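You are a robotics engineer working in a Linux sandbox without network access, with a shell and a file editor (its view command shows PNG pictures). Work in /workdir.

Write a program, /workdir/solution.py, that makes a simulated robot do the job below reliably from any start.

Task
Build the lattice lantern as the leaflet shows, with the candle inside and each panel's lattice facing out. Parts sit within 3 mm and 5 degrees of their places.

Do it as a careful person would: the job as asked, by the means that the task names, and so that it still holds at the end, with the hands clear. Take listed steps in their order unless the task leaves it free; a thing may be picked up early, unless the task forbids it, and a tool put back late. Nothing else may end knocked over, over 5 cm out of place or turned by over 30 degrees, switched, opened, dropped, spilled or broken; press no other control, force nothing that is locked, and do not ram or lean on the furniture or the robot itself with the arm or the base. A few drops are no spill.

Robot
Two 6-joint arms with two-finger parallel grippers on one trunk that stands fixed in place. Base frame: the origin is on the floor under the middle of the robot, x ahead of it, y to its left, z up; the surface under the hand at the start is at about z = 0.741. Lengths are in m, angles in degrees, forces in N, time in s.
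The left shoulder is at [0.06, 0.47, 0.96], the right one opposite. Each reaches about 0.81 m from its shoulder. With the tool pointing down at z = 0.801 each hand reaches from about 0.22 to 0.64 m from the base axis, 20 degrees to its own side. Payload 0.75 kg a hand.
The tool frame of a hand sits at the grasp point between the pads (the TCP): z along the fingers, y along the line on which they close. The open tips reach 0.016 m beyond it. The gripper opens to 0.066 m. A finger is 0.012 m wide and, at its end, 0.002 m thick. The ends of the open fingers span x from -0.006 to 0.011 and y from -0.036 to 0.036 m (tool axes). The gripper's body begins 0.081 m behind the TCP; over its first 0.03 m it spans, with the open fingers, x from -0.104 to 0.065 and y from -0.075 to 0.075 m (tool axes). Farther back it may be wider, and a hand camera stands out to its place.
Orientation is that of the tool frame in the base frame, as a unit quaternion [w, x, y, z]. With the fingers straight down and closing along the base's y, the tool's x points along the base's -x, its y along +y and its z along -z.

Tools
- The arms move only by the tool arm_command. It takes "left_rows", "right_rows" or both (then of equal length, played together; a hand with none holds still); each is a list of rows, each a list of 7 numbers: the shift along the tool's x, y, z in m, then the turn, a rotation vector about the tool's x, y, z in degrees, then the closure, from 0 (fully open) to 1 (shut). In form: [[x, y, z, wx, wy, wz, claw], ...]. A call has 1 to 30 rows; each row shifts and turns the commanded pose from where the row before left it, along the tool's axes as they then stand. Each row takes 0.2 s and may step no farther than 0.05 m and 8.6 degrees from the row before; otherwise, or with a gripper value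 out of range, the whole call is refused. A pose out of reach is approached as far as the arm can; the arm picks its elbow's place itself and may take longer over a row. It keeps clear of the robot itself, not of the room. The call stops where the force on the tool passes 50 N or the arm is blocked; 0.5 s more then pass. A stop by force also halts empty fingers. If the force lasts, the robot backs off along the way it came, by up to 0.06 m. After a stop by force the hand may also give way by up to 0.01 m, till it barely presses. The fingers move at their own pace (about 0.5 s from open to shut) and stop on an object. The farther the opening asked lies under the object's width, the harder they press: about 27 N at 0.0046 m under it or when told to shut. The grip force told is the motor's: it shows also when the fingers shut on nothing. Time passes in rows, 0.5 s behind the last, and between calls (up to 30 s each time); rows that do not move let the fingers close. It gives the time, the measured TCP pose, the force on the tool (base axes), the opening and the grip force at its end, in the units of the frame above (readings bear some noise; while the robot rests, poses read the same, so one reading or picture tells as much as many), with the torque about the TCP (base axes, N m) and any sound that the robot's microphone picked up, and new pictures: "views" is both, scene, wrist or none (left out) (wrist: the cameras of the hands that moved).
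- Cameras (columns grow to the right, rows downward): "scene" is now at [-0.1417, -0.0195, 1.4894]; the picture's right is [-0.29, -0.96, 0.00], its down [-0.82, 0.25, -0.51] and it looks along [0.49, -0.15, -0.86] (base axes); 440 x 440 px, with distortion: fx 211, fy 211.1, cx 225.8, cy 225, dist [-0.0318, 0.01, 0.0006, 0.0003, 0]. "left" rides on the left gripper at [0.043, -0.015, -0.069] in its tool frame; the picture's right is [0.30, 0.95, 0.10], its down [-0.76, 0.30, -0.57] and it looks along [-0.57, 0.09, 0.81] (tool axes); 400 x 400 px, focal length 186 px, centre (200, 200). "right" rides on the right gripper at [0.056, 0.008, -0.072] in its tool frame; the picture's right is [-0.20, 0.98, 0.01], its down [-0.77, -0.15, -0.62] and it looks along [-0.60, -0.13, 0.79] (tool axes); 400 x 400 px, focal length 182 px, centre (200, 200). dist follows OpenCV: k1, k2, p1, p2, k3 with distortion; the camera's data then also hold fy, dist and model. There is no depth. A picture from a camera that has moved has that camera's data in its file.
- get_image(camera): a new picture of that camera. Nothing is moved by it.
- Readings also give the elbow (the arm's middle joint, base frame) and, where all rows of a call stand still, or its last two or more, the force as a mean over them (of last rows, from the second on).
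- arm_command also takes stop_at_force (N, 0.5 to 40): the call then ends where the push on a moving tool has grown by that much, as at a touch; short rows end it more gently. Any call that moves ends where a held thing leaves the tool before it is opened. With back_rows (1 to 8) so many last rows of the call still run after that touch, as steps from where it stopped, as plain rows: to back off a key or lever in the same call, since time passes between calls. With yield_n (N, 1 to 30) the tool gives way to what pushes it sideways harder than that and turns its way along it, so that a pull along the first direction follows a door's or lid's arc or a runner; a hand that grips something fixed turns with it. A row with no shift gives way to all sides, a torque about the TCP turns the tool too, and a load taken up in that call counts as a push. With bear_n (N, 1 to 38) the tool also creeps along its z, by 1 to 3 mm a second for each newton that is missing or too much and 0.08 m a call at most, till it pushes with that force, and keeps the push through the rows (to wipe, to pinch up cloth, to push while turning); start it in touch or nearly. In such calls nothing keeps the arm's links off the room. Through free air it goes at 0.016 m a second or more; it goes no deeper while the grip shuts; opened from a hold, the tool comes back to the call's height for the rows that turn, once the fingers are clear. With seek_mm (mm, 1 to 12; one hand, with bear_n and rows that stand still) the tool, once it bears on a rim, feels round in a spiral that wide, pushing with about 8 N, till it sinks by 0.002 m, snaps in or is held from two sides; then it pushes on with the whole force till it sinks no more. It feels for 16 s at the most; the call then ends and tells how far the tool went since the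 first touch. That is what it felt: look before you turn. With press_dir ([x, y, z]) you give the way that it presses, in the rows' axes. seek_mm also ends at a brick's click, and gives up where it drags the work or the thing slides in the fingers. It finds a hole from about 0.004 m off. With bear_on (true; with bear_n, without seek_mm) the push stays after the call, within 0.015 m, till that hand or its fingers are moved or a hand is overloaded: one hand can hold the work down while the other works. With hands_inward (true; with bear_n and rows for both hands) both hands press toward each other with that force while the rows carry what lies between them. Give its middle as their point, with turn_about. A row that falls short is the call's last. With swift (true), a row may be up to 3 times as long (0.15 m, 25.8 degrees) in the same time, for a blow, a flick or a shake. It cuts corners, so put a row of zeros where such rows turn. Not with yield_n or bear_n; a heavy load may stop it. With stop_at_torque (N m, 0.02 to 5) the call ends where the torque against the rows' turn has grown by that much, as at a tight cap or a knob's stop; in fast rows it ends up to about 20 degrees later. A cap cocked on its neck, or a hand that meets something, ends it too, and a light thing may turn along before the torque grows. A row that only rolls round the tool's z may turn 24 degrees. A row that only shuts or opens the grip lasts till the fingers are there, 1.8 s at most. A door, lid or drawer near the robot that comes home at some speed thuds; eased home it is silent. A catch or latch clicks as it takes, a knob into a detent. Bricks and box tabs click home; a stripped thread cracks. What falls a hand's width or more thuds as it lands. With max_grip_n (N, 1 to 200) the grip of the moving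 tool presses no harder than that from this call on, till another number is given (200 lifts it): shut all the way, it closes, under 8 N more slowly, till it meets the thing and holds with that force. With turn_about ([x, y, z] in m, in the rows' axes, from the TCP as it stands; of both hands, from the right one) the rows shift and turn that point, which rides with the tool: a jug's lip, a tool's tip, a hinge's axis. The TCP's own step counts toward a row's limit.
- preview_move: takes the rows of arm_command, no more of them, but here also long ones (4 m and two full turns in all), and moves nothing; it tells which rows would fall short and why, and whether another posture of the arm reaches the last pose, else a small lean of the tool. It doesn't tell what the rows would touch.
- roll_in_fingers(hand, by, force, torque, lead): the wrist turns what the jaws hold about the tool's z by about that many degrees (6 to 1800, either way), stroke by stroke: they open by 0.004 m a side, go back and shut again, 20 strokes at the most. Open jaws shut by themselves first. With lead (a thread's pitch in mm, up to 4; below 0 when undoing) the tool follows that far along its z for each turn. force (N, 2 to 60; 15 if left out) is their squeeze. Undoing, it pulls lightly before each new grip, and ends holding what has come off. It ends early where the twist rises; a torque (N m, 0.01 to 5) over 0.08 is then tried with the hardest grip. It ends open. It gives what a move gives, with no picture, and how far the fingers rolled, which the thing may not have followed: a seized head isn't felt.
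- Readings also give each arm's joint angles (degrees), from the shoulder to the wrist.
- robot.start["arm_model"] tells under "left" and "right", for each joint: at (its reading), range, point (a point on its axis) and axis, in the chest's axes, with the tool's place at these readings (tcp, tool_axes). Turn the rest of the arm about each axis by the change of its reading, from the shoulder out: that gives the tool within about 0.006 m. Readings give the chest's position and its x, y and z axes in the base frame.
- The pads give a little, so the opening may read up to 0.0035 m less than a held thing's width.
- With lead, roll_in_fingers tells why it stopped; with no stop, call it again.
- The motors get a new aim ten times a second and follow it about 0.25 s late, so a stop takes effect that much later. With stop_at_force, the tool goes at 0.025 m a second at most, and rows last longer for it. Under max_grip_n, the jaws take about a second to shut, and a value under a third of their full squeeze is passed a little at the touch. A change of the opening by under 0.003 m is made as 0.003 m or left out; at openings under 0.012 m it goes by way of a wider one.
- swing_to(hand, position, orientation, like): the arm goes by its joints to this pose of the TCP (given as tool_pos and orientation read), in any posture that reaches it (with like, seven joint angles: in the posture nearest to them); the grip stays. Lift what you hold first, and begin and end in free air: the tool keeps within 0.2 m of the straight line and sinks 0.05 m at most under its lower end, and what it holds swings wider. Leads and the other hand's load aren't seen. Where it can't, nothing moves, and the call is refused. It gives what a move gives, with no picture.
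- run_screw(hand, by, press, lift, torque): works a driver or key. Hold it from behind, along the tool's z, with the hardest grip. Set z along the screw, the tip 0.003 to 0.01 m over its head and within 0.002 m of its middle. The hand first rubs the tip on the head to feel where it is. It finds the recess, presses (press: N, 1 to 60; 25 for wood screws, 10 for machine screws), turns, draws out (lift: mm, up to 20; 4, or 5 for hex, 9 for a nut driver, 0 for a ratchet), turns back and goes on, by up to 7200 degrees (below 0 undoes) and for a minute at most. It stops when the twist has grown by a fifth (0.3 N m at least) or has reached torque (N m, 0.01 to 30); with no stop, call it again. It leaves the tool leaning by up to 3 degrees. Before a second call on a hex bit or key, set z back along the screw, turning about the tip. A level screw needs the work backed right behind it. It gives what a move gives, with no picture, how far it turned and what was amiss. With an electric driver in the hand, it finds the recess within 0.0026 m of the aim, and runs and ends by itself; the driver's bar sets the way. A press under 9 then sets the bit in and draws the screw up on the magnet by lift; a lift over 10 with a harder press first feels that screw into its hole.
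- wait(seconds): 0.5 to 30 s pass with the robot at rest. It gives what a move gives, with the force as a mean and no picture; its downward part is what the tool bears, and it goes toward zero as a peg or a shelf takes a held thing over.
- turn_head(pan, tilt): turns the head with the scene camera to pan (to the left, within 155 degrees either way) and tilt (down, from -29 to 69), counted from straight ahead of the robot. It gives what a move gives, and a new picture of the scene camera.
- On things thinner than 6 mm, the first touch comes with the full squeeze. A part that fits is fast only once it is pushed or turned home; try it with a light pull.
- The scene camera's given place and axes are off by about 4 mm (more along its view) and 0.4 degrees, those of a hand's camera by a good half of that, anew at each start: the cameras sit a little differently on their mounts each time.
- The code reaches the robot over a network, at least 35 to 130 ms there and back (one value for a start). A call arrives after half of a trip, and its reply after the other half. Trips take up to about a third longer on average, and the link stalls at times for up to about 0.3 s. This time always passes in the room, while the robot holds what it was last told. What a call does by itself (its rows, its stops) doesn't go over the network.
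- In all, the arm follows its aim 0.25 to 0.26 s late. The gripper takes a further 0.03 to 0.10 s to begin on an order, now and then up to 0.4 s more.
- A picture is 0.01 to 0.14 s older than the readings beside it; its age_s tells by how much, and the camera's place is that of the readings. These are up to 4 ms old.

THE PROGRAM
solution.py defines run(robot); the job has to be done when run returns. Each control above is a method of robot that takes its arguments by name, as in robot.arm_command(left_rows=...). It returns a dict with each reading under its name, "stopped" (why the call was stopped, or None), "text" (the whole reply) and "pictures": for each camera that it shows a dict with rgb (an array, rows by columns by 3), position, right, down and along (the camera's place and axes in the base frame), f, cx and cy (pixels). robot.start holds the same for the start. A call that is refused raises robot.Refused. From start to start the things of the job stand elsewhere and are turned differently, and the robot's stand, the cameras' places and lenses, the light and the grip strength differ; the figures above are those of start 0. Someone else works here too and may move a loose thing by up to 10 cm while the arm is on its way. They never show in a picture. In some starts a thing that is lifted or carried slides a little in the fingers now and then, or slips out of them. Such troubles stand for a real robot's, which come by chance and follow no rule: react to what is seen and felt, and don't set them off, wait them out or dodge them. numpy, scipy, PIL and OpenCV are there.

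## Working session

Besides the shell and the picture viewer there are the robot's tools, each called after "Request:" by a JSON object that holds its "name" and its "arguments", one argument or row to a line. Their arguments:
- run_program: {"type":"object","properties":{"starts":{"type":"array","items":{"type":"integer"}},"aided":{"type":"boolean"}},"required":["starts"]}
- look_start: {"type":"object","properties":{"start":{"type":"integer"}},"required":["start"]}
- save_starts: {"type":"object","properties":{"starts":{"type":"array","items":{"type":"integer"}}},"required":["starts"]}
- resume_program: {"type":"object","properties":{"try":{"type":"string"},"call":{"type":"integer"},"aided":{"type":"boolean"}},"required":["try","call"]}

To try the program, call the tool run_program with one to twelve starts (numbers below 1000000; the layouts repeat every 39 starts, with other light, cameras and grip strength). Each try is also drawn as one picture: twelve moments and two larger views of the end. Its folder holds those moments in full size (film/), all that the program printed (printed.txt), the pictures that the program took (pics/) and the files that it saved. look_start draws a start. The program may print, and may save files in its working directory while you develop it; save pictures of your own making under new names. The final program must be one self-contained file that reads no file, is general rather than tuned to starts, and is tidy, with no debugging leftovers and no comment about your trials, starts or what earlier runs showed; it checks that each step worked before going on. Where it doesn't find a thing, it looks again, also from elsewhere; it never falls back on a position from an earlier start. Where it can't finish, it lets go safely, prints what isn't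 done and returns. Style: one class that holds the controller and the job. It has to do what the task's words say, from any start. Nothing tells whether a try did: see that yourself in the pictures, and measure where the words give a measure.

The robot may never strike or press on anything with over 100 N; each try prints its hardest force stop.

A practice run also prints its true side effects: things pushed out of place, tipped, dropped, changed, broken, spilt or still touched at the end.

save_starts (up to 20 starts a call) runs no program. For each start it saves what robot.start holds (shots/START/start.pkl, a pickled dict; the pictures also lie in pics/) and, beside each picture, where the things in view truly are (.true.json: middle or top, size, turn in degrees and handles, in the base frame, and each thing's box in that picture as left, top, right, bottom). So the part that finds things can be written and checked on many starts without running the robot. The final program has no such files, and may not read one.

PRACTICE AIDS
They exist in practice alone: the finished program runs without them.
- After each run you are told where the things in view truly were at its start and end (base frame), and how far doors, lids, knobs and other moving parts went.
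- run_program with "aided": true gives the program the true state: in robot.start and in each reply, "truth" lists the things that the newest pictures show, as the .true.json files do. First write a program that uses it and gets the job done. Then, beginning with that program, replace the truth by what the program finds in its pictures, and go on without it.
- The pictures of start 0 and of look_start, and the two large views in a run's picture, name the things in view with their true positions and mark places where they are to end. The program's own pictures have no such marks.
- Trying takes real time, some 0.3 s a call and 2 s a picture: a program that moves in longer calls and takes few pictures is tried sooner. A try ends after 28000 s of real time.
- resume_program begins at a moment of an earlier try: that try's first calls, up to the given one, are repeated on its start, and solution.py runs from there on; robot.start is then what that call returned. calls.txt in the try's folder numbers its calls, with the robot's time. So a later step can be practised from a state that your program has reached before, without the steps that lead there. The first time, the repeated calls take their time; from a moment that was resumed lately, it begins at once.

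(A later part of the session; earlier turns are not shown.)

```bash
cd /workdir; wc -l src/*.py dev/*.py; cat src/a_head.py
```

```text
   433 src/a_head.py
   399 src/b_see.py
   280 src/c_move.py
   272 src/d_job.py
    13 dev/draw.py
    30 dev/drive.py
    19 dev/ed.py
    28 dev/fake.py
     8 dev/guard.py
    44 dev/kin.py
  1384 dev/lantern.py
    19 dev/rl.py
     3 dev/sol_dev.py
    29 dev/t1.py
    24 dev/t2.py
    46 dev/t3.py
    40 dev/t4.py
     8 dev/t5.py
    17 dev/t6.py
    16 dev/t7.py
    15 dev/t8.py
    20 dev/t9.py
     9 dev/u1.py
    12 dev/u2.py
    25 dev/u3.py
    24 dev/u4.py
     8 dev/u5.py
    27 dev/u6.py
    20 dev/u7.py
    35 dev/u8.py
    37 dev/u9.py
    10 dev/util.py
   107 dev/vis.py
    18 dev/w1.py
    17 dev/w2.py
    58 dev/wrap.py
  3554 total
"""Builds the lattice lantern with two soft arms.

The parts are found in the scene picture and then tracked by their edges in the hands' pictures.
One Kalman filter holds the parts' poses, their scale, the table's height and the calibration of
both arms, so every picture also tells where the fingers truly are. Each part is picked, passed to
the other hand where the reach asks for it, measured in the fingers, fitted and checked.
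"""
import itertools
from types import SimpleNamespace as Record

import cv2
import numpy as np
from scipy.spatial import cKDTree
from scipy.spatial.transform import Rotation

MM, DEG = 0.001, np.pi / 180
X, Y, Z = range(3)


# ---------------------------------------------------------------------------- poses

def shift(x=0.0, y=0.0, z=0.0):
    """Pose, or array of poses, that only shifts."""
    offset = np.stack(np.broadcast_arrays(x, y, z), -1)
    pose = np.tile(np.eye(4), offset.shape[:-1] + (1, 1))
    pose[..., :3, 3] = offset
    return pose


def turn(axis, angle):
    """Pose, or array of poses, that only turns about one axis."""
    pose = shift(np.zeros(np.shape(angle)))
    i, j = (axis + 1) % 3, (axis + 2) % 3
    pose[..., i, i] = pose[..., j, j] = np.cos(angle)
    pose[..., j, i] = np.sin(angle)
    pose[..., i, j] = -np.sin(angle)
    return pose


def twist(step):
    """Pose from six numbers: a shift and a rotation vector."""
    pose = shift(step[..., 0], step[..., 1], step[..., 2])
    pose[..., :3, :3] = Rotation.from_rotvec(step[..., 3:6]).as_matrix()
    return pose


def grown(step):
    """Pose from a twist and, as a seventh number, a share by which the thing grows."""
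    pose = twist(step)
    pose[..., :3, :3] *= 1 + step[..., 6, None, None]
    return pose


def inverse(pose):
    return np.linalg.inv(pose)


def between(start, end):
    """Shift and rotation vector that lead from one pose to another, in the first one's axes."""
    step = inverse(start) @ end
    return np.concatenate([step[..., :3, 3], Rotation.from_matrix(step[..., :3, :3]).as_rotvec()], -1)


def apply(pose, points):
    return points @ np.swapaxes(pose[..., :3, :3], -1, -2) + pose[..., None, :3, 3]


def adjoint(pose):
    """Matrix that takes a small twist from a pose's own axes to the outer ones."""
    matrix = np.kron(np.eye(2), pose[:3, :3])
    matrix[:3, 3:] = np.cross(pose[:3, 3], pose[:3, :3].T).T
    return matrix


def length(vectors):
    return np.linalg.norm(vectors, axis=-1)


def combinations(*values):
    """All combinations of the given values, as one flat array for each."""
    return [grid.ravel() for grid in np.meshgrid(*values, indexing="ij")]


def spread(millimetres, degrees):
    """Standard deviations of a twist."""
    return np.r_[np.broadcast_to(millimetres, 3) * MM, np.broadcast_to(degrees, 3) * DEG]


def thinned(items, most):
    return items[::len(items) // most + 1]


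# ---------------------------------------------------------------------------- boxes

def box(width, depth, bottom, top, x=0.0, y=0.0):
    """Lowest and highest corner of a box that is given in millimetres."""
    return np.array([[x - width / 2, y - depth / 2, bottom], [x + width / 2, y + depth / 2, top]]) * MM


def box_points(bounds, pitch):
    """Points on the faces of a box, its corners among them."""
    lines = [np.linspace(low, high, int((high - low) / pitch) + 2) for low, high in bounds.T]
    points = np.column_stack(combinations(*lines))
    return points[((points == bounds[0]) | (points == bounds[1])).any(1)]


def box_distance(points, bounds):
    """Distance of points from a box, below zero inside it."""
    outside = np.maximum(bounds[0] - points, points - bounds[1])
    return length(np.maximum(outside, 0)) + np.minimum(outside.max(-1), 0)


def gaps(centres, radii, obstacles, enough=0.04):
    """Least distance of each set of balls from the obstacles, which are pairs of a pose and a box."""
    flat, flat_radii = centres.reshape(-1, 3), np.broadcast_to(radii, centres.shape[:-1]).ravel()
    least = np.full(len(flat), enough)
    for pose, bounds in obstacles:
        corners = apply(pose, box_points(bounds, 9))
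        low, high = corners.min(0) - enough - radii.max(), corners.max(0) + enough + radii.max()
        near = np.flatnonzero((flat[:, Z] < high[Z]) & (flat[:, Y] > low[Y]) & (flat[:, Y] < high[Y]))
        distance = box_distance(apply(inverse(pose), flat[near]), bounds) - flat_radii[near]
        least[near] = np.minimum(least[near], distance)
    return least.reshape(centres.shape[:-1]).min(-1)


def hidden(points, eyes, pose, boxes):
    """Tells for each point whether the boxes at this pose block its line of sight."""
    def blocked(starts, rays, bounds):
        near = (bounds[:, 0] + 0.1 * MM - starts[:, None]) / rays[:, None]
        far = (bounds[:, 1] - 0.1 * MM - starts[:, None]) / rays[:, None]
        return (np.minimum(near, far).max(-1).clip(0) < np.maximum(near, far).min(-1).clip(None, 1)).any(1)

    starts = apply(inverse(pose), points)
    rays = (eyes - points) @ pose[:3, :3] + 1e-12
    hit = blocked(starts, rays, np.array([[boxes[:, 0].min(0), boxes[:, 1].max(0)]]))
    if hit.any():
        hit[hit] = blocked(starts[hit], rays[hit], boxes)
    return hit


# ---------------------------------------------------------------------------- the robot

SIDE = {"left": 1, "right": -1}
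AXES = (Z, Y, Y, X, Y, X)
UPPER_ARM, ELBOW_OFFSET, FOREARM, HAND = 0.3, 0.05955, 0.3, 0.1998
LOWEST = np.array([-170, -98, 23, -168, 14, -171]) * DEG
HIGHEST = np.array([170, 67, 170, 168, 122, 171]) * DEG
SAG = np.array([0, -1.4, -0.45, 0, -0.05, 0]) * DEG           # command less reading, mid-way
FRICTION = np.array([0.16, 1.1, 0.4, 0.17, 0.17, 0.15]) * DEG  # half a joint's dead band
DOWN = np.diag([-1.0, 1, -1, 1])
PINCH = shift(2.5 * MM, 0, 12 * MM)                            # where the fingertips close, from the TCP
FULL_OPENING = 0.066
TRUNK = box(470, 1300, 0, 900, x=-75)
FINGER = np.array([[-81, -20, 25, 7, 28], [-58, -24, 24, 7, 28], [-45, -28, 31, 6, 28],
                   [-30, -22, 22, 4.5, 24], [16, -3, 8.5, 0, 2]]) * MM  # z, then the spans of x and y
HAND_BOXES = [box(50, 154, -97, -72), box(60, 70, -220, -97, x=-12), box(80, 60, -140, -95, x=-80),
              box(42, 54, -92, -68, x=46)]                     # the last one is the hand's camera


def links(joints):
    """Frames of the six joints and of the tool, from the shoulder."""
    offsets = (shift(), shift(), shift(ELBOW_OFFSET, 0, UPPER_ARM) @ turn(Y, -90 * DEG),
               shift(), shift(FOREARM), shift())
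    frames = [shift()]
    for index, offset in enumerate(offsets):
        frames.append(frames[-1] @ offset @ turn(AXES[index], joints[..., index]))
    return frames[1:] + [frames[-1] @ shift(HAND) @ turn(Y, 90 * DEG)]


def solve_links(tool):
    """Joint angles, elbow up, for tool poses from the shoulder; too far a pose stretches the arm."""
    wrist = tool[..., :3, 3] - HAND * tool[..., :3, 2]
    upper, bend = np.hypot(UPPER_ARM, ELBOW_OFFSET), np.arctan2(ELBOW_OFFSET, UPPER_ARM)
    span = length(wrist)
    at_shoulder = np.arccos(np.clip((upper ** 2 + span ** 2 - FOREARM ** 2) / (2 * upper * span), -1, 1))
    elbow = np.arccos(np.clip((span ** 2 - upper ** 2 - FOREARM ** 2) / (2 * upper * FOREARM), -1, 1)) + bend
    pan = np.arctan2(wrist[..., Y], wrist[..., X])
    lift = np.arctan2(length(wrist[..., :2]), wrist[..., Z]) - at_shoulder - bend
    rest = turn(Y, 90 * DEG - lift - elbow) @ turn(Z, -pan) @ tool @ turn(Y, -90 * DEG)
    return np.stack([pan, lift, elbow, np.arctan2(rest[..., 1, 0], -rest[..., 2, 0]),
                     np.arccos(np.clip(rest[..., 0, 0], -1, 1)),
                     np.arctan2(rest[..., 0, 1], rest[..., 0, 2])], -1)


def joint_twists(frames):
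    return np.column_stack([adjoint(frame)[:, 3 + axis] for frame, axis in zip(frames, AXES)])


def strain(joints):
    """Cost of a posture: it grows toward the joints' limits and is infinite past them."""
    room = np.minimum(joints - LOWEST, HIGHEST - joints)
    ease = np.array([10, 10, 35, 15, 15, 10]) * DEG
    return np.where((room > 0).all(-1), 2 * ((1 - room / ease).clip(0) ** 2).sum(-1), np.inf)


def finger_slices(opening):
    """Flat boxes across both fingers, from the root to the tip."""
    slices = []
    for z in np.array([-72, -58, -45, -32, -21, -11, -3, 4, 10, 16]) * MM:
        x0, x1, y0, y1 = (np.interp(z, FINGER[:, 0], column) for column in FINGER.T[1:])
        slices.append([[x0, opening / 2 + y0, z], [x1, opening / 2 + y1, z]])
    return np.array([slices, np.sort(np.multiply(slices, [1, -1, 1]), 1)])


def hand_boxes(opening):
    """The hand as boxes that can block a view."""
    slices = finger_slices(opening)
    low = np.minimum(slices[:, 1:, 0], slices[:, :-1, 0]) - 1.5 * MM
    high = np.maximum(slices[:, 1:, 1], slices[:, :-1, 1]) + 1.5 * MM
    return np.concatenate([np.stack([low, high], 2).reshape(-1, 2, 3), HAND_BOXES])


def hand_balls(opening):
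    """The hand as balls that must keep clear of things: their centres and radii."""
    fingers = np.unique(np.vstack([box_points(bounds, 0.028)
                                   for bounds in finger_slices(opening).reshape(-1, 2, 3)]), axis=0)
    body = np.vstack([box_points(bounds + [[0.011], [-0.011]], 0.04) for bounds in HAND_BOXES])
    return np.vstack([fingers, body]), np.r_[np.zeros(len(fingers)), np.full(len(body), 0.02)]


# ---------------------------------------------------------------------------- the parts

def carve(solids, cuts=(), rings=()):
    """Shape of boxes less cuts, with round edges added.

    Its edges are rows, 2 mm apart, of: place, direction, the normals of both faces, edge number.
    """
    solids, cuts, unit = np.array(solids), np.reshape(cuts, (-1, 2, 3)), np.eye(3)
    grid = [np.unique(np.concatenate([solids, cuts])[:, :, axis].round(6)) for axis in range(3)]
    cells = np.stack(np.meshgrid(*[(line[1:] + line[:-1]) / 2 for line in grid], indexing="ij"), -1)
    full = np.zeros(cells.shape[:3], bool)
    for index, bounds in enumerate([*solids, *cuts]):
        full[box_distance(cells, bounds) < 0] = index < len(solids)
    edges = []
    for a, b, c in ((X, Y, Z), (Y, Z, X), (Z, X, Y)):
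        padded = np.pad(full.transpose(a, b, c), ((0, 0), (1, 1), (1, 1)))
        for j, k, u, v in itertools.product(range(len(grid[b])), range(len(grid[c])), (0, 1), (0, 1)):
            convex = (padded[:, j:j + 2, k:k + 2].sum((1, 2)) == 1) & padded[:, j + u, k + v]
            for low, high in grid[a][np.flatnonzero(np.diff(np.r_[0, convex, 0]))].reshape(-1, 2):
                edges.append([np.r_[unit[a] * along + unit[b] * grid[b][j] + unit[c] * grid[c][k],
                                    unit[a], unit[b] * (1 - 2 * u), unit[c] * (1 - 2 * v)]
                              for along in np.arange(low + 1.5 * MM, high - MM, 2 * MM)])
    boxes, left = [], full.copy()
    for low in np.argwhere(full):
        if left[tuple(low)]:
            high = low + 1
            for axis in (Z, Y, X):
                for end in range(high[axis] + 1, full.shape[axis] + 1):
                    if full[tuple(map(slice, low, np.where(unit[axis], end, high)))].all():
                        high[axis] = end
            left[tuple(map(slice, low, high))] = False
            boxes.append([[line[i] for line, i in zip(grid, corner)] for corner in (low, high)])
    return shape(edges + list(rings), boxes, solids)


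def ring(radius, height, outward, upward):
    """A level round edge, as four arcs."""
    arcs = np.linspace(0, 2 * np.pi, 60, endpoint=False).reshape(4, -1)
    return [[np.r_[radius * MM * c, radius * MM * s, height * MM, -s, c, 0, outward * c, outward * s, 0, 0, 0, upward]
             for c, s in zip(np.cos(arc), np.sin(arc))] for arc in arcs]


def shape(edges, boxes, hulls):
    """A shape has edges to track, boxes that block the view and hulls to keep clear of."""
    rows = [np.r_[row, number] for number, edge in enumerate(edges) for row in edge]
    return Record(edges=np.array(rows), boxes=np.array(boxes), hulls=np.array(hulls))


PITCH = 52                                                     # from the lantern's middle to its posts, mm
QUARTERS = turn(Z, np.arange(4) * 90 * DEG)
CORNERS = ((-1, -1), (1, -1), (1, 1), (-1, 1))
RACK_SLOTS = (-84, -28, 28, 84)
POST = [box(20, 20, 12, 122), box(10, 10, 0, 134)]
GROOVES = [box(5, 7, 12, 122, x=7.5), box(7, 5, 12, 122, y=7.5),
           box(5, 7, 12, 122, x=-7.5), box(7, 5, 12, 122, y=-7.5)]
SHAPES = {
    "base": carve([box(148, 148, 0, 22)], [box(10.6, 10.6, 9, 22, PITCH * x, PITCH * y) for x, y in CORNERS],
                  ring(20.4, 22, -1, 1)),
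    "holder": carve([box(120, 120, 0, 28)]),
    "rack": carve([box(110, 220, 0, 28)], [box(110, 6.8, 10, 28, y=y) for y in RACK_SLOTS]),
    "candle": shape(ring(19, 20, 1, 1) + ring(19, 0, 1, -1),
                    [box(34, 16, 0, 20), box(26, 26, 0, 20), box(16, 34, 0, 20), box(7, 7, 20, 38)],
                    [box(36, 36, 0, 20), box(8, 8, 20, 38)]),
    "post": carve(POST, GROOVES[:2]),
    "unseen post": carve(POST),
    "panel": carve([box(93, 6, 0, 109)]),
    "rail": carve([box(156, 20, 0, 14)],
                  [box(10.6, 10.6, 0, 14, x=PITCH), box(10.6, 10.6, 0, 14, x=-PITCH), box(12.8, 20, 9, 14)]),
    "handle": carve([box(168, 12, 0, 22)], [box(20.8, 12, 0, 5, x=PITCH), box(20.8, 12, 0, 5, x=-PITCH)]),
}
# Faces that differ: their distance from the middle, the half-width of their dark zone, the place of
# their light border (all mm), and the axes they lie on. The model has the dark ones on the plus side.
FACES = {"post": (10, 1.5, 6.75, (X, Y)), "panel": (3, 25, 42.5, (Y,))}
CONVINCING = 0.22                                              # least edge score of a part that is really there
# How much redder and how much brighter than the table each kind looks, as logarithms.
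COLOURS = {"base": (0.63, -0.1), "holder": (0.42, 0.1), "rack": (0.36, 0.2), "candle": (0.23, 0.75),
           "post": (0.6, -0.7), "panel": (0.3, 0.2), "rail": (0.6, -0.1), "handle": (0.42, -0.8)}

# How each kind is taken: the width between the fingers; where the fingertips may end (x, y, z, and a
# cost); in how many turns about its upright axis; and how far it rises to come free of the lantern.
HANDLING = {
    "base": Record(width=53.6, turns=2, rise=10, ledges=(), spots=[(0, -47.2, 18, 0)]),
    "candle": Record(width=38, turns=12, rise=5, ledges=(5,), spots=[(0, 0, 7.5, 0)]),
    "post": Record(width=20, turns=4, rise=12, ledges=(11,), spots=[(0, 0, 103, 0), (0, 0, 65, 1), (0, 0, 30, 2)]),
    "panel": Record(width=6, turns=2, rise=122, ledges=(121, 110, 5),
                    spots=[(x, 0, 96, (x / 25) ** 2) for x in (0, -16, 16, -33, 33)]),
    "rail": Record(width=20, turns=2, rise=12, ledges=(11,),
                   spots=[(x, 0, 3, (x / 35) ** 2) for x in (-14, 14, -35, 35, -66, 66)]),
    "handle": Record(width=12, turns=2, rise=10, ledges=(10, 5),
                     spots=[(x, 0, 8, (x / 35) ** 2) for x in (0, -15, 15, -30, 30, -72, 72)]),
}


def grasps(kind, scale):
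    """Tool poses, in the part's axes, at which it can be pinched, and what speaks against each."""
    way = HANDLING[kind]
    index, yaws, tilts = combinations(np.arange(len(way.spots)), np.arange(way.turns) * 2 * np.pi / way.turns,
                                      np.arange(-72, 73, 12) * DEG)
    spots = np.array(way.spots)[index]
    x, y, z = spots[:, :3].T * scale * MM
    z = z + (4 * np.cos(tilts) + 5.75 * abs(np.sin(tilts))) * MM
    tools = shift(x, y, z) @ turn(Z, yaws) @ turn(Y, tilts) @ DOWN @ inverse(PINCH)
    costs = spots[:, 3] + (tilts / (36 * DEG)) ** 2
    if kind == "base":
        return np.vstack(QUARTERS[:, None] @ tools), np.tile(costs, 4)
    return tools, costs


# ---------------------------------------------------------------------------- pictures

def develop(shot):
    """A picture without lens distortion, with its colours and a map of its edges' directions."""
    rgb, focal, centre = shot["rgb"].astype(np.float32), shot["f"], np.array([shot["cx"], shot["cy"]]) - 0.5
    if "dist" in shot:
        lens = np.array([[focal, 0, centre[0]], [0, shot["fy"], centre[1]], [0, 0, 1]])
        focal, centre = 2 * focal, 2 * centre
        plain = np.array([[focal, 0, centre[0]], [0, focal, centre[1]], [0, 0, 1]])
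        size = (2 * rgb.shape[1], 2 * rgb.shape[0])
        maps = cv2.initUndistortRectifyMap(lens, np.array(shot["dist"]), None, plain, size, cv2.CV_32FC1)
        rgb = cv2.remap(rgb, *maps, cv2.INTER_CUBIC).clip(0)
    red, green, blue = np.moveaxis(np.log(cv2.GaussianBlur(rgb, (0, 0), 0.8) + 8), -1, 0)
    colour = np.dstack([red - green, (red + green + blue) / 3, green - blue])
    weighted = colour * np.float32([1, 0.6, 0.7])
    across, down = cv2.Sobel(weighted, -1, 1, 0), cv2.Sobel(weighted, -1, 0, 1)
    xx, yy, xy = (across ** 2).sum(-1), (down ** 2).sum(-1), (across * down).sum(-1)
    peak = cv2.dilate(xx + yy, np.ones((3, 3)))
    edges = cv2.GaussianBlur(np.dstack([yy - xx, -2 * xy]) / (peak + 0.05)[..., None], (0, 0), 0.7)
    return Record(rgb=rgb, focal=focal, centre=centre, colour=colour, edges=edges)


def camera_pose(shot):
    pose = shift(*shot["position"])
    pose[:3, :3] = Rotation.from_matrix(np.column_stack([shot["right"], shot["down"], shot["along"]])).as_matrix()
    return pose


def project(picture, points):
    return points[..., :2] / points[..., 2:].clip(0.005) * picture.focal + picture.centre


def lookup(image, pixels, method=cv2.INTER_LINEAR):
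    """Values of an image at a two-dimensional array of pixels."""
    return cv2.remap(image, pixels.astype(np.float32), None, method)


def in_frame(picture, pixels):
    return ((pixels > 6) & (pixels < np.array(picture.rgb.shape[1::-1]) - 7)).all(-1)


def trace(picture, poses, edges):
    """Pixels of edge points at poses in the camera's frame, and a millimetre along each edge."""
    pixels = project(picture, apply(poses, edges[:, :3]))
    return pixels, project(picture, apply(poses, edges[:, :3] + edges[:, 3:6] * MM)) - pixels + 1e-9


def balanced(edges, most=130):
    """A choice of edge points in which long edges don't drown the short ones."""
    numbers = edges[:, 12].astype(int)
    shares = np.bincount(numbers)[numbers] ** -0.5
    shares = (shares * min(2, most / shares.sum())).clip(0, 1)
    return edges[np.diff(np.floor(np.cumsum(shares)), prepend=0) > 0]


def edge_match(picture, poses, edges):
    """How well the picture's edges follow the given ones at each pose, from -1 to 1."""
    pixels, along = trace(picture, poses, edges)
    found, u, v = lookup(picture.edges, pixels), along[..., 0], along[..., 1]
    return ((found[..., 0] * (u * u - v * v) + found[..., 1] * 2 * u * v) / (u * u + v * v)).mean(-1)


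def edge_peaks(picture, pixels, normals):
    """Offsets along the normals, and strengths, of the picture's edges near the pixels."""
    steps = np.arange(-4, 4.1, 0.5)
    lines = pixels[:, None] + steps[:, None] * normals[:, None]
    aside = normals[:, None, ::-1] * [1, -1]
    profile = sum(lookup(picture.rgb, lines + side * aside, cv2.INTER_CUBIC) for side in (-1, 0, 1)) / 3
    slope = profile[:, 2:] - profile[:, :-2]
    power = np.sqrt(slope.mean(-1) ** 2 + 6 * slope.var(-1))
    before, here, after = power[:, :-2], power[:, 1:-1], power[:, 2:]
    offsets = steps[2:-2] + (0.25 * (before - after) / np.minimum(before - 2 * here + after, -1e-6)).clip(-1, 1)
    return offsets, np.where((here > before) & (here >= after) & (here > 4), here / (here + 12), 0)


# ---------------------------------------------------------------------------- the table

CELL = 0.005
GRID_X, GRID_Y = np.arange(0.15, 0.85, CELL), np.arange(-0.7, 0.7, CELL)
GRID = (len(GRID_X), len(GRID_Y))
STAND_OFF = 0.045                                              # how far the open hand waits behind a grasp
LIFT = 0.035                                                   # how far a picked part is raised
HOVER = 0.018                                                  # how far a part waits over its seat's mouth
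PASSING = 5                                                    # cost of handing a part over
MEETINGS = np.vstack([shift(*place) @ turn(Z, np.arange(12) * 30 * DEG)
                      for place in ((0.27, 0, 0.91), (0.33, 0.08, 0.91), (0.33, -0.08, 0.91))])
ON_TABLE = spread((1, 1, 0), (0, 0, 0.6))                      # the ways in which a thing on the table can move
PLAY = {"rack": spread((1.5, 0.4, 0.3), (1.2, 0.2, 0.4)), "holder": spread((0.7, 0.7, 0.3), (0.3, 0.3, 11)),
        "base": spread((1.5, 1.5, 3), 1.5)}                    # how loosely a part sits in each of these


def hulls_of(mask, least):
    """Convex hulls of a mask's patches that have at least so many cells."""
    filled = np.zeros(mask.shape, np.uint8)
    mask = cv2.morphologyEx(mask.astype(np.uint8), cv2.MORPH_OPEN, np.ones((3, 3)))
    for contour in cv2.findContours(mask, cv2.RETR_EXTERNAL, cv2.CHAIN_APPROX_SIMPLE)[0]:
        if cv2.contourArea(contour) >= least:
            cv2.fillConvexPoly(filled, cv2.convexHull(contour), 1)
    return filled


def distance_from(mask):
    """Distance of each cell from a mask, below zero inside it."""
    outside, inside = (cv2.distanceTransform(cells, cv2.DIST_L2, 5).clip(0, 200) for cells in (1 - mask, mask))
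    return (outside - inside) * CELL
```

```bash
cd /workdir; cat src/b_see.py
```

```text
class LanternBuilder:
    """Controls both arms and builds the lantern."""

    def __init__(self, robot):
        self.robot = robot
        self.random = np.random.default_rng(0)
        self.table, self.scale = 0.741, 1.0
        self.covariance = np.diag([0.008, 0.05]) ** 2
        self.parts = []
        self.arms = [self.new_arm(name) for name in SIDE]
        self.head = Record(name="scene", mount=camera_pose(robot.start["pictures"]["scene"]))
        self.room, self.base, self.shared = None, None, {}
        self.read(robot.start)

    # ------------------------------------------------------------------------ the estimate

    def new_states(self, deviations):
        """Adds unknowns to the filter and returns their indices."""
        first = len(self.covariance)
        self.covariance = np.pad(self.covariance, (0, len(deviations)))
        states = np.arange(first, len(self.covariance))
        self.doubt(states, deviations)
        return states

    def doubt(self, states, deviations, afresh=False):
        """Adds uncertainty to some unknowns, or sets it afresh."""
        if afresh:
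            self.covariance[states] = 0
            self.covariance[:, states] = 0
        self.covariance[states, states] += deviations ** 2

    def new_arm(self, name):
        start, shoulder = self.robot.start, shift(0.06, 0.47 * SIDE[name], 0.96)
        return Record(
            name=name, shoulder=shoulder, joints=None, aim=None, slack=np.zeros(6), closure=0.0,
            opening=FULL_OPENING, part=None,
            stand=shoulder, stand_states=self.new_states(spread(4, (0.5, 0.5, 0))),
            offsets=np.zeros(6), offset_states=self.new_states(np.array([1, 1, 1, 2.5, 2, 2]) * DEG),
            mount=inverse(self.told_tool(name, start)) @ camera_pose(start["pictures"][name]),
            mount_states=self.new_states(spread((1.5, 1.5, 4), 0.45)),
            jitter=np.zeros(6), jitter_states=self.new_states(np.zeros(6)))

    def new_part(self, kind, parent=None, local=None, deviations=np.zeros(6)):
        """A part's local pose counts from the hand that holds it, its parent, or else the table."""
        name = f"{kind} {len(self.all_of(kind)) + 1}"
        part = Record(name=name, kind=kind, parent=parent, arm=None, local=local, fitted=False,
                      states=self.new_states(deviations), sightings=0, misses=0, facing=np.zeros(2))
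        self.parts.append(part)
        return part

    def all_of(self, kind):
        return [part for part in self.parts if part.kind == kind]

    def family(self, part):
        return [part] + [child for child in self.parts if child.parent is part]

    def located(self):
        return [part for part in self.parts if (part.parent or part).local is not None]

    def other(self, arm):
        return self.arms[arm is self.arms[0]]

    def tool(self, arm, joints=None):
        """True pose of the tool at the present joint readings, or at the given ones."""
        return arm.stand @ links((arm.joints if joints is None else joints) + arm.offsets)[-1]

    def solve(self, arm, tools):
        """Joint readings at which the tool truly has these poses."""
        return solve_links(inverse(arm.stand) @ tools) - arm.offsets

    def eye(self, camera):
        if camera is self.head:
            return camera.mount
        return self.tool(camera) @ camera.mount @ twist(camera.jitter)

    def pose(self, part):
        if part.arm:
            return self.tool(part.arm) @ part.local
        return (self.pose(part.parent) if part.parent else shift(z=self.table)) @ part.local

    def is_read(self, part):
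        """Tells whether it is known which way the part's grooves or lattice face."""
        return part.kind not in FACES or all(part.facing[axis] >= 1 for axis in FACES[part.kind][3])

    def shape(self, part):
        return SHAPES["unseen post" if part.kind == "post" and not part.sightings else part.kind]

    def hulls(self, part):
        return SHAPES[part.kind].hulls * self.scale

    def middle(self, part):
        return apply(self.pose(part), self.hulls(part)[0]).mean(0)

    def tool_motion(self, arm):
        """How the tool moves in the room with each unknown."""
        motion = np.zeros((6, len(self.covariance)))
        motion[:, arm.stand_states] = adjoint(arm.stand)
        motion[:, arm.offset_states] = joint_twists(arm.stand @ links(arm.joints + arm.offsets))
        return motion

    def part_motion(self, part):
        """How a part moves in the room with each unknown."""
        pose = self.pose(part)
        if part.arm:
            motion = self.tool_motion(part.arm)
        elif part.parent:
            motion = self.part_motion(part.parent)
            motion[:3, 1] += (pose - self.pose(part.parent))[:3, 3]
        else:
            motion = np.zeros((6, len(self.covariance)))
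            motion[Z, 0] = 1
        motion[:, part.states] = adjoint(pose)
        return motion

    def seen_motion(self, part, arm):
        """How a part moves and grows before a hand's camera with each unknown, in the part's axes."""
        motion = self.tool_motion(arm)
        motion[:, arm.mount_states] = motion[:, arm.jitter_states] = adjoint(self.eye(arm))
        motion = adjoint(inverse(self.pose(part))) @ (self.part_motion(part) - motion)
        return np.vstack([motion, np.arange(len(self.covariance)) == 1])

    def correct(self, change):
        """Applies a step of the filter to all that it estimates."""
        self.table += change[0]
        self.scale *= 1 + change[1]
        for arm in self.arms:
            arm.stand = arm.stand @ twist(change[arm.stand_states])
            arm.offsets = arm.offsets + change[arm.offset_states]
            arm.mount = arm.mount @ twist(change[arm.mount_states])
            arm.jitter = arm.jitter + change[arm.jitter_states]
        for part in self.parts:
            if part.local is not None:
                part.local = part.local @ twist(change[part.states])
            if part.parent:
                part.local[:3, 3] *= 1 + change[1]

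    # ------------------------------------------------------------------------ tracking

    def screens(self):
        """Poses and boxes of the parts, which can block a view."""
        return [(self.pose(part), self.shape(part).boxes * self.scale) for part in self.located()]

    def picture(self, camera, shot):
        """A developed picture that knows from where it was taken and where the hands were."""
        picture = develop(shot)
        if camera is self.head:
            camera.mount = camera_pose(shot)
        picture.camera, picture.eye = camera, self.eye(camera)
        picture.hands = [(self.tool(arm), hand_boxes(arm.opening)[:-1 if arm is camera else None])
                         for arm in self.arms]
        return picture

    def in_view(self, picture, points):
        """Tells which points of the room the picture shows."""
        eye = picture.eye
        shown = in_frame(picture, project(picture, apply(inverse(eye), points)))
        for pose, boxes in picture.hands + self.screens():
            if shown.any():
                shown[shown] = ~hidden(points[shown], eye[:3, 3], pose, boxes)
        return shown

    def edges_of(self, part, frame):
        """A part's edges at their true size, with its pose in the wanted axes given as frame."""
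        edges = self.shape(part).edges.copy()
        edges[:, :12] = (edges[:, :12].reshape(-1, 3) @ frame[:3, :3].T).reshape(-1, 12)
        edges[:, :3] = edges[:, :3] * self.scale + frame[:3, 3]
        return edges

    def sight(self, picture, members):
        """The picture, the first member's pose before its camera, and the members' edge points that show."""
        pose = self.pose(members[0])
        edges = np.vstack([self.edges_of(member, inverse(pose) @ self.pose(member)) for member in members])
        view = inverse(picture.eye) @ pose
        sight = inverse(view)[:3, 3] - edges[:, :3]
        pixels, along = trace(picture, view, edges)
        facing = np.maximum((sight * edges[:, 6:9]).sum(1), (sight * edges[:, 9:12]).sum(1)) > 0
        spaced = np.diff(np.cumsum(length(along).clip(0, 1.5)) // 1.5, prepend=0) > 0
        edges = edges[facing & spaced & (length(along) > 0.15) & in_frame(picture, pixels)]
        return picture, view, edges[self.in_view(picture, apply(pose, edges[:, :3]))]

    def align(self, sights, prior):
        """Searches the prior's range for the twist and growth that lay a part's edges on the pictures'.

        Each sight is a picture, the part's pose before its camera, and the edges that show in it.
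        Gives the step and its score.
        """
        values, vectors = np.linalg.eigh(prior)
        basis = (vectors * np.sqrt(values.clip(0))).T
        sights = [(picture, view, balanced(edges)) for picture, view, edges in sights]
        reach = max(length(length(trace(picture, view @ grown(basis), edges)[0]
                                  - trace(picture, view, edges)[0]).mean(1)) for picture, view, edges in sights)
        best, count = np.zeros((1, 7)), int(np.clip(60 * reach ** 2, 150, 5000))
        for width in 1.3 * 0.65 ** np.arange(2 + int(3.5 * np.log(reach + 1))):
            draws = np.vstack([best, np.resize(best, (count, 7)) + self.random.normal(0, width, (count, 7))])
            poses = grown(draws @ basis)
            scores = np.average([edge_match(picture, view @ poses, edges) for picture, view, edges in sights], 0,
                                [len(edges) for _, _, edges in sights]) - 0.002 * (draws ** 2).sum(1)
            best, count = draws[np.argsort(-scores)[:count // 30]], max(150, count * 2 // 3)
        return best[0] @ basis, scores.max()

    def fit_edges(self, picture, view, edges, prior, step):
        """Refines a twist on the picture's edges; gives its information and the share of edges found."""
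        view = view @ grown(step)
        pixels, along = trace(picture, view, edges)
        normals = along[:, ::-1] * [-1, 1] / length(along)[:, None]
        offsets, strengths = edge_peaks(picture, pixels, normals)
        points, numbers = apply(view, edges[:, :3]), edges[:, 12].astype(int)
        slope = np.c_[normals, -(normals * points[:, :2]).sum(1) / points[:, 2]] * picture.focal / points[:, 2:]
        slope = slope @ view[:3, :3]
        jacobian = np.c_[slope, np.cross(edges[:, :3], slope), (slope * edges[:, :3]).sum(1)]
        offsets = offsets + (jacobian @ step)[:, None]
        first, second = cKDTree(pixels).query_pairs(3.0, output_type="ndarray").T
        twins = (numbers[first] != numbers[second]) & (abs((normals[first] * normals[second]).sum(1)) > 0.9)
        bias = np.full(len(edges), 0.15)
        bias[np.r_[first[twins], second[twins]]] = 0.6
        variance = 0.3 ** 2 + np.bincount(numbers)[numbers] * bias ** 2
        rows = np.arange(len(edges))
        for width in (1.6, 1.3, 1.0, 0.8, 0.7, 0.7):
            errors = offsets - (jacobian @ step)[:, None]
            votes = strengths * np.exp(-0.5 * (errors / width) ** 2)
            nearest = votes.argmax(1)
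            weighted = jacobian.T * votes[rows, nearest] / variance
            information, pull = weighted @ jacobian, weighted @ offsets[rows, nearest]
            force = np.linalg.solve(np.eye(7) + information @ prior, pull)
            step = prior @ force
        return Record(information=information, pull=pull, surprise=force @ step,
                      support=np.average((votes[rows, nearest] / 0.4).clip(0, 1), weights=1 / bias))

    def track(self, picture, part):
        """Measures one part in the picture that a hand's camera has just taken, and updates the estimate."""
        _, view, edges = sight = self.sight(picture, [part])
        if len(edges) < 15:
            return
        motion = self.seen_motion(part, picture.camera)
        prior = motion @ self.covariance @ motion.T
        step, family = np.zeros(7), self.family(part)
        if np.sqrt(np.trace(prior[:3, :3])) * picture.focal > length(view[:3, 3]):
            step, _ = self.align([self.sight(picture, family) if family[1:] else sight], prior)
            edges = edges[in_frame(picture, trace(picture, view @ twist(step), edges)[0])]
        fit = self.fit_edges(picture, view, edges, prior, step) if len(edges) >= 15 else None
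        if not fit or fit.support < 0.55 or fit.surprise > 40:
            part.misses += len(edges) > 25
            return
        gain = self.covariance @ motion.T @ np.linalg.inv(np.eye(7) + fit.information @ prior)
        self.covariance -= gain @ fit.information @ motion @ self.covariance
        self.covariance = (self.covariance + self.covariance.T) / 2
        self.correct(gain @ fit.pull)
        picture.eye = self.eye(picture.camera)
        part.sightings, part.misses = part.sightings + 1, 0

    def read_faces(self, picture, part):
        """Weighs which faces are dark in the middle (groove, lattice), and turns the model to suit."""
        depth, inner, border, axes = FACES[part.kind]
        heights, across = combinations(np.linspace(0.3, 0.82, 10) * self.hulls(part).max(),
                                       np.r_[-border, np.linspace(-inner, inner, 5), border] * self.scale * MM)
        patch = np.column_stack([np.full(len(across), (depth + 0.3) * self.scale * MM), across, heights])
        for axis, side in itertools.product(axes, (1, -1)):
            view = inverse(picture.eye) @ self.pose(part) @ QUARTERS[axis + 1 - side]
            toward = inverse(view)[:3, 3] - patch.mean(0)
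            pixels = project(picture, apply(view, patch)).reshape(10, 7, 2)
            rows = self.in_view(picture, apply(picture.eye @ view, patch)).reshape(10, 7).all(1)
            rows &= length(pixels[:, 0] - pixels[:, -1]) > 8
            if rows.sum() >= 3 and toward[X] > max(0.4 * abs(toward[Y]), 0.2 * length(toward)):
                light = lookup(picture.colour[..., 1], pixels)[rows]
                darker = np.median(light[:, [0, -1]].min(1) - light[:, 1:-1].mean(1))
                part.facing[axis] += side * np.clip((darker - 0.2) * 4, -0.7, 0.7)
        x, y = part.facing < 0
        quarters = 2 * y if part.kind == "panel" else [[0, 3], [1, 2]][int(x)][int(y)]
        part.facing = np.roll(abs(part.facing), quarters)
        self.reframe(part, QUARTERS[quarters])

    def reframe(self, part, change):
        """Moves a part's own axes, and its uncertainty with them."""
        part.local = part.local @ change
        self.covariance[part.states] = adjoint(inverse(change)) @ self.covariance[part.states]
        self.covariance[:, part.states] = self.covariance[:, part.states] @ adjoint(inverse(change)).T

    def refit(self, part, pictures, deviations):
        """Forgets a part's exact pose and seeks it anew in several pictures at once; gives the score."""
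        guesses = QUARTERS if part.kind == "post" and not self.is_read(part) else QUARTERS[:1]
        prior = np.pad(deviations if deviations.ndim > 1 else np.diag(deviations ** 2), (0, 1))
        start, best, found = part.local, 0, part.local
        part.sightings += 1
        for guess in guesses:
            part.local = start @ guess
            sights = [sight for sight in (self.sight(picture, [part]) for picture in pictures) if len(sight[2]) > 8]
            if sights:
                step, score = self.align(sights, prior)
                if score > best:
                    best, found = score, part.local @ twist(step)
        part.local = found if best > CONVINCING else start
        self.doubt(part.states, np.minimum(np.sqrt(np.diag(prior)[:6]), spread(0.8, 1)), afresh=True)
        return best

    def observe(self, arm, shot, leave=()):
        """Updates the estimate from a picture of this hand's camera, leaving some parts out."""
        arm.jitter = np.zeros(6)
        self.doubt(arm.jitter_states, spread(0.2, 0.05), afresh=True)
        self.doubt(arm.stand_states, spread(0.07, 0))
        picture = self.picture(arm, shot)
        roots = [part for part in self.located() if not part.parent]
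        for root in sorted(roots, key=lambda part: -len(self.sight(picture, [part])[2])):
            for part in self.family(root):
                if part not in leave and (part.kind != "post" or part.sightings):
                    self.track(picture, part)
        return picture

    # ------------------------------------------------------------------------ searching

    def table_map(self, picture, image, height=0.0):
        """An image's values over the grid of the table top."""
        points = np.dstack([*np.meshgrid(GRID_X, GRID_Y, indexing="ij"), np.full(GRID, self.table + height)])
        return lookup(image, project(picture, apply(inverse(picture.eye), points)))

    def segment(self, picture):
        """Colours against the table's, how much each pixel looks like the table, and where known parts show."""
        shown = self.table_map(picture, picture.colour)[20:80, 50:-60].reshape(-1, 3)
        shown = shown[shown[:, 1] > 4]
        if len(shown) < 100:
            shown = picture.colour.reshape(-1, 3)
        colour = picture.colour - np.median(shown[shown[:, 0] <= np.percentile(shown[:, 0], 40)], 0)
        bare = np.exp(-0.5 * (colour[..., 0] ** 2 + colour[..., 2] ** 2) / 0.12 ** 2)
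        known, view = np.zeros(bare.shape, np.uint8), inverse(picture.eye)
        for part in self.located():
            for bounds in self.hulls(part):
                corners = project(picture, apply(view @ self.pose(part), box_points(bounds, 1)))
                cv2.fillConvexPoly(known, cv2.convexHull(corners.round().astype(np.int32)), 1)
        return colour, bare, cv2.dilate(known, np.ones((5, 5))).astype(np.float32)

    def detect(self, picture, part, rest=np.eye(4)):
        """Searches a picture for a lost part, with all it carries, that rests on the table in this way.

        Gives the best score, and the local pose and the growth that belong to it.
        """
        colour, bare, known = self.segment(picture)
        ground, family = np.maximum(bare, 0.7 * known), self.family(part)
        unlike = np.min([length((colour[..., :2] - np.float32(COLOURS[kind])) / np.float32([0.16, 0.5]))
                         for kind in {member.kind for member in family}], 0)
        likeness = np.exp(-0.5 * unlike ** 2) * (1 - bare) * (1 - known)
        frames = [member.local if member.parent else np.eye(4) for member in family]
        edges = np.vstack([self.edges_of(member, rest @ frame) for member, frame in zip(family, frames)])
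        core = thinned(edges[:, :3] - 3 * MM * (edges[:, 6:9] + edges[:, 9:12]), 70)
        upper = thinned(edges[np.minimum(edges[:, 8], edges[:, 11]) > -0.5], 110)
        corners = apply(rest, box_points(self.hulls(part)[0], 1))
        rim = box_points(np.array([corners.min(0) - 0.017, corners.max(0) + 0.017]), 0.025)
        rim = rim[rim[:, Z] == np.unique(rim[:, Z])[1]]
        view = inverse(picture.eye) @ shift(z=self.table)

        def colour_match(places):
            return (lookup(likeness, project(picture, apply(view @ places, core))).mean(1)
                    * lookup(ground, project(picture, apply(view @ places, rim))).mean(1))

        likely = cv2.blur(self.table_map(picture, likeness, corners[:, Z].mean()), (3, 3))
        spots = np.argwhere(likely[:120:2, ::2] > 0.15) * 2
        best = (0, None, 0)
        if not len(spots):
            return best
        index, yaws = combinations(np.arange(len(spots)), np.arange(0, 360 if family[5:] else 180, 7.5) * DEG)
        places = shift(GRID_X[spots[index, 0]], GRID_Y[spots[index, 1]]) @ turn(Z, yaws)
        scores = np.hstack([colour_match(chunk) for chunk in np.array_split(places, len(places) // 4000 + 1)])
        places = places[np.argsort(-scores)[:2500]]
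        scores = colour_match(places) * (0.3 + edge_match(picture, view @ places, upper))
        prior = np.diag([*spread((7, 7, 0), (0, 0, 5)) ** 2, self.covariance[1, 1]])
        prior[:6, :6] = adjoint(inverse(rest)) @ prior[:6, :6] @ adjoint(inverse(rest)).T
        for _ in range(8):
            place = places[scores.argmax()]
            scores[length(between(place, places) / spread(16, 12)) < 1] = -1
            part.local = place @ rest
            sight = self.sight(picture, family)
            part.local = None
            if len(sight[2]) > 12:
                step, score = self.align([sight], prior)
                score *= colour_match(place @ rest @ grown(step[None]) @ inverse(rest))[0]
                if score > best[0]:
                    best = (score, place @ rest @ twist(step), step[6])
        return best

    # ------------------------------------------------------------------------ readings

    @staticmethod
    def told_tool(name, reply):
        pose = shift(*reply[f"{name}_tool_pos"])
        pose[:3, :3] = Rotation.from_quat(np.roll(reply[f"{name}_orientation"], -1)).as_matrix()
        return pose

    def read(self, reply):
        """Takes over a reply's readings; the tool's pose sharpens the rounded joint angles."""
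        for arm in self.arms:
            mirror = -SIDE[arm.name]
            joints = np.delete(reply[f"{arm.name}_joint angles"], 2) * [mirror, 1, 1, mirror, 1, mirror] * DEG
            frames = arm.shoulder @ links(joints)
            weights = np.array([8, 8, 8, 1, 1, 1])
            jacobian = weights[:, None] * joint_twists(inverse(frames[-1]) @ frames)
            error = weights * between(frames[-1], self.told_tool(arm.name, reply))
            arm.joints = joints + np.linalg.solve(jacobian.T @ jacobian + np.eye(6), jacobian.T @ error)
            arm.opening = reply[f"{arm.name}_width"]
```

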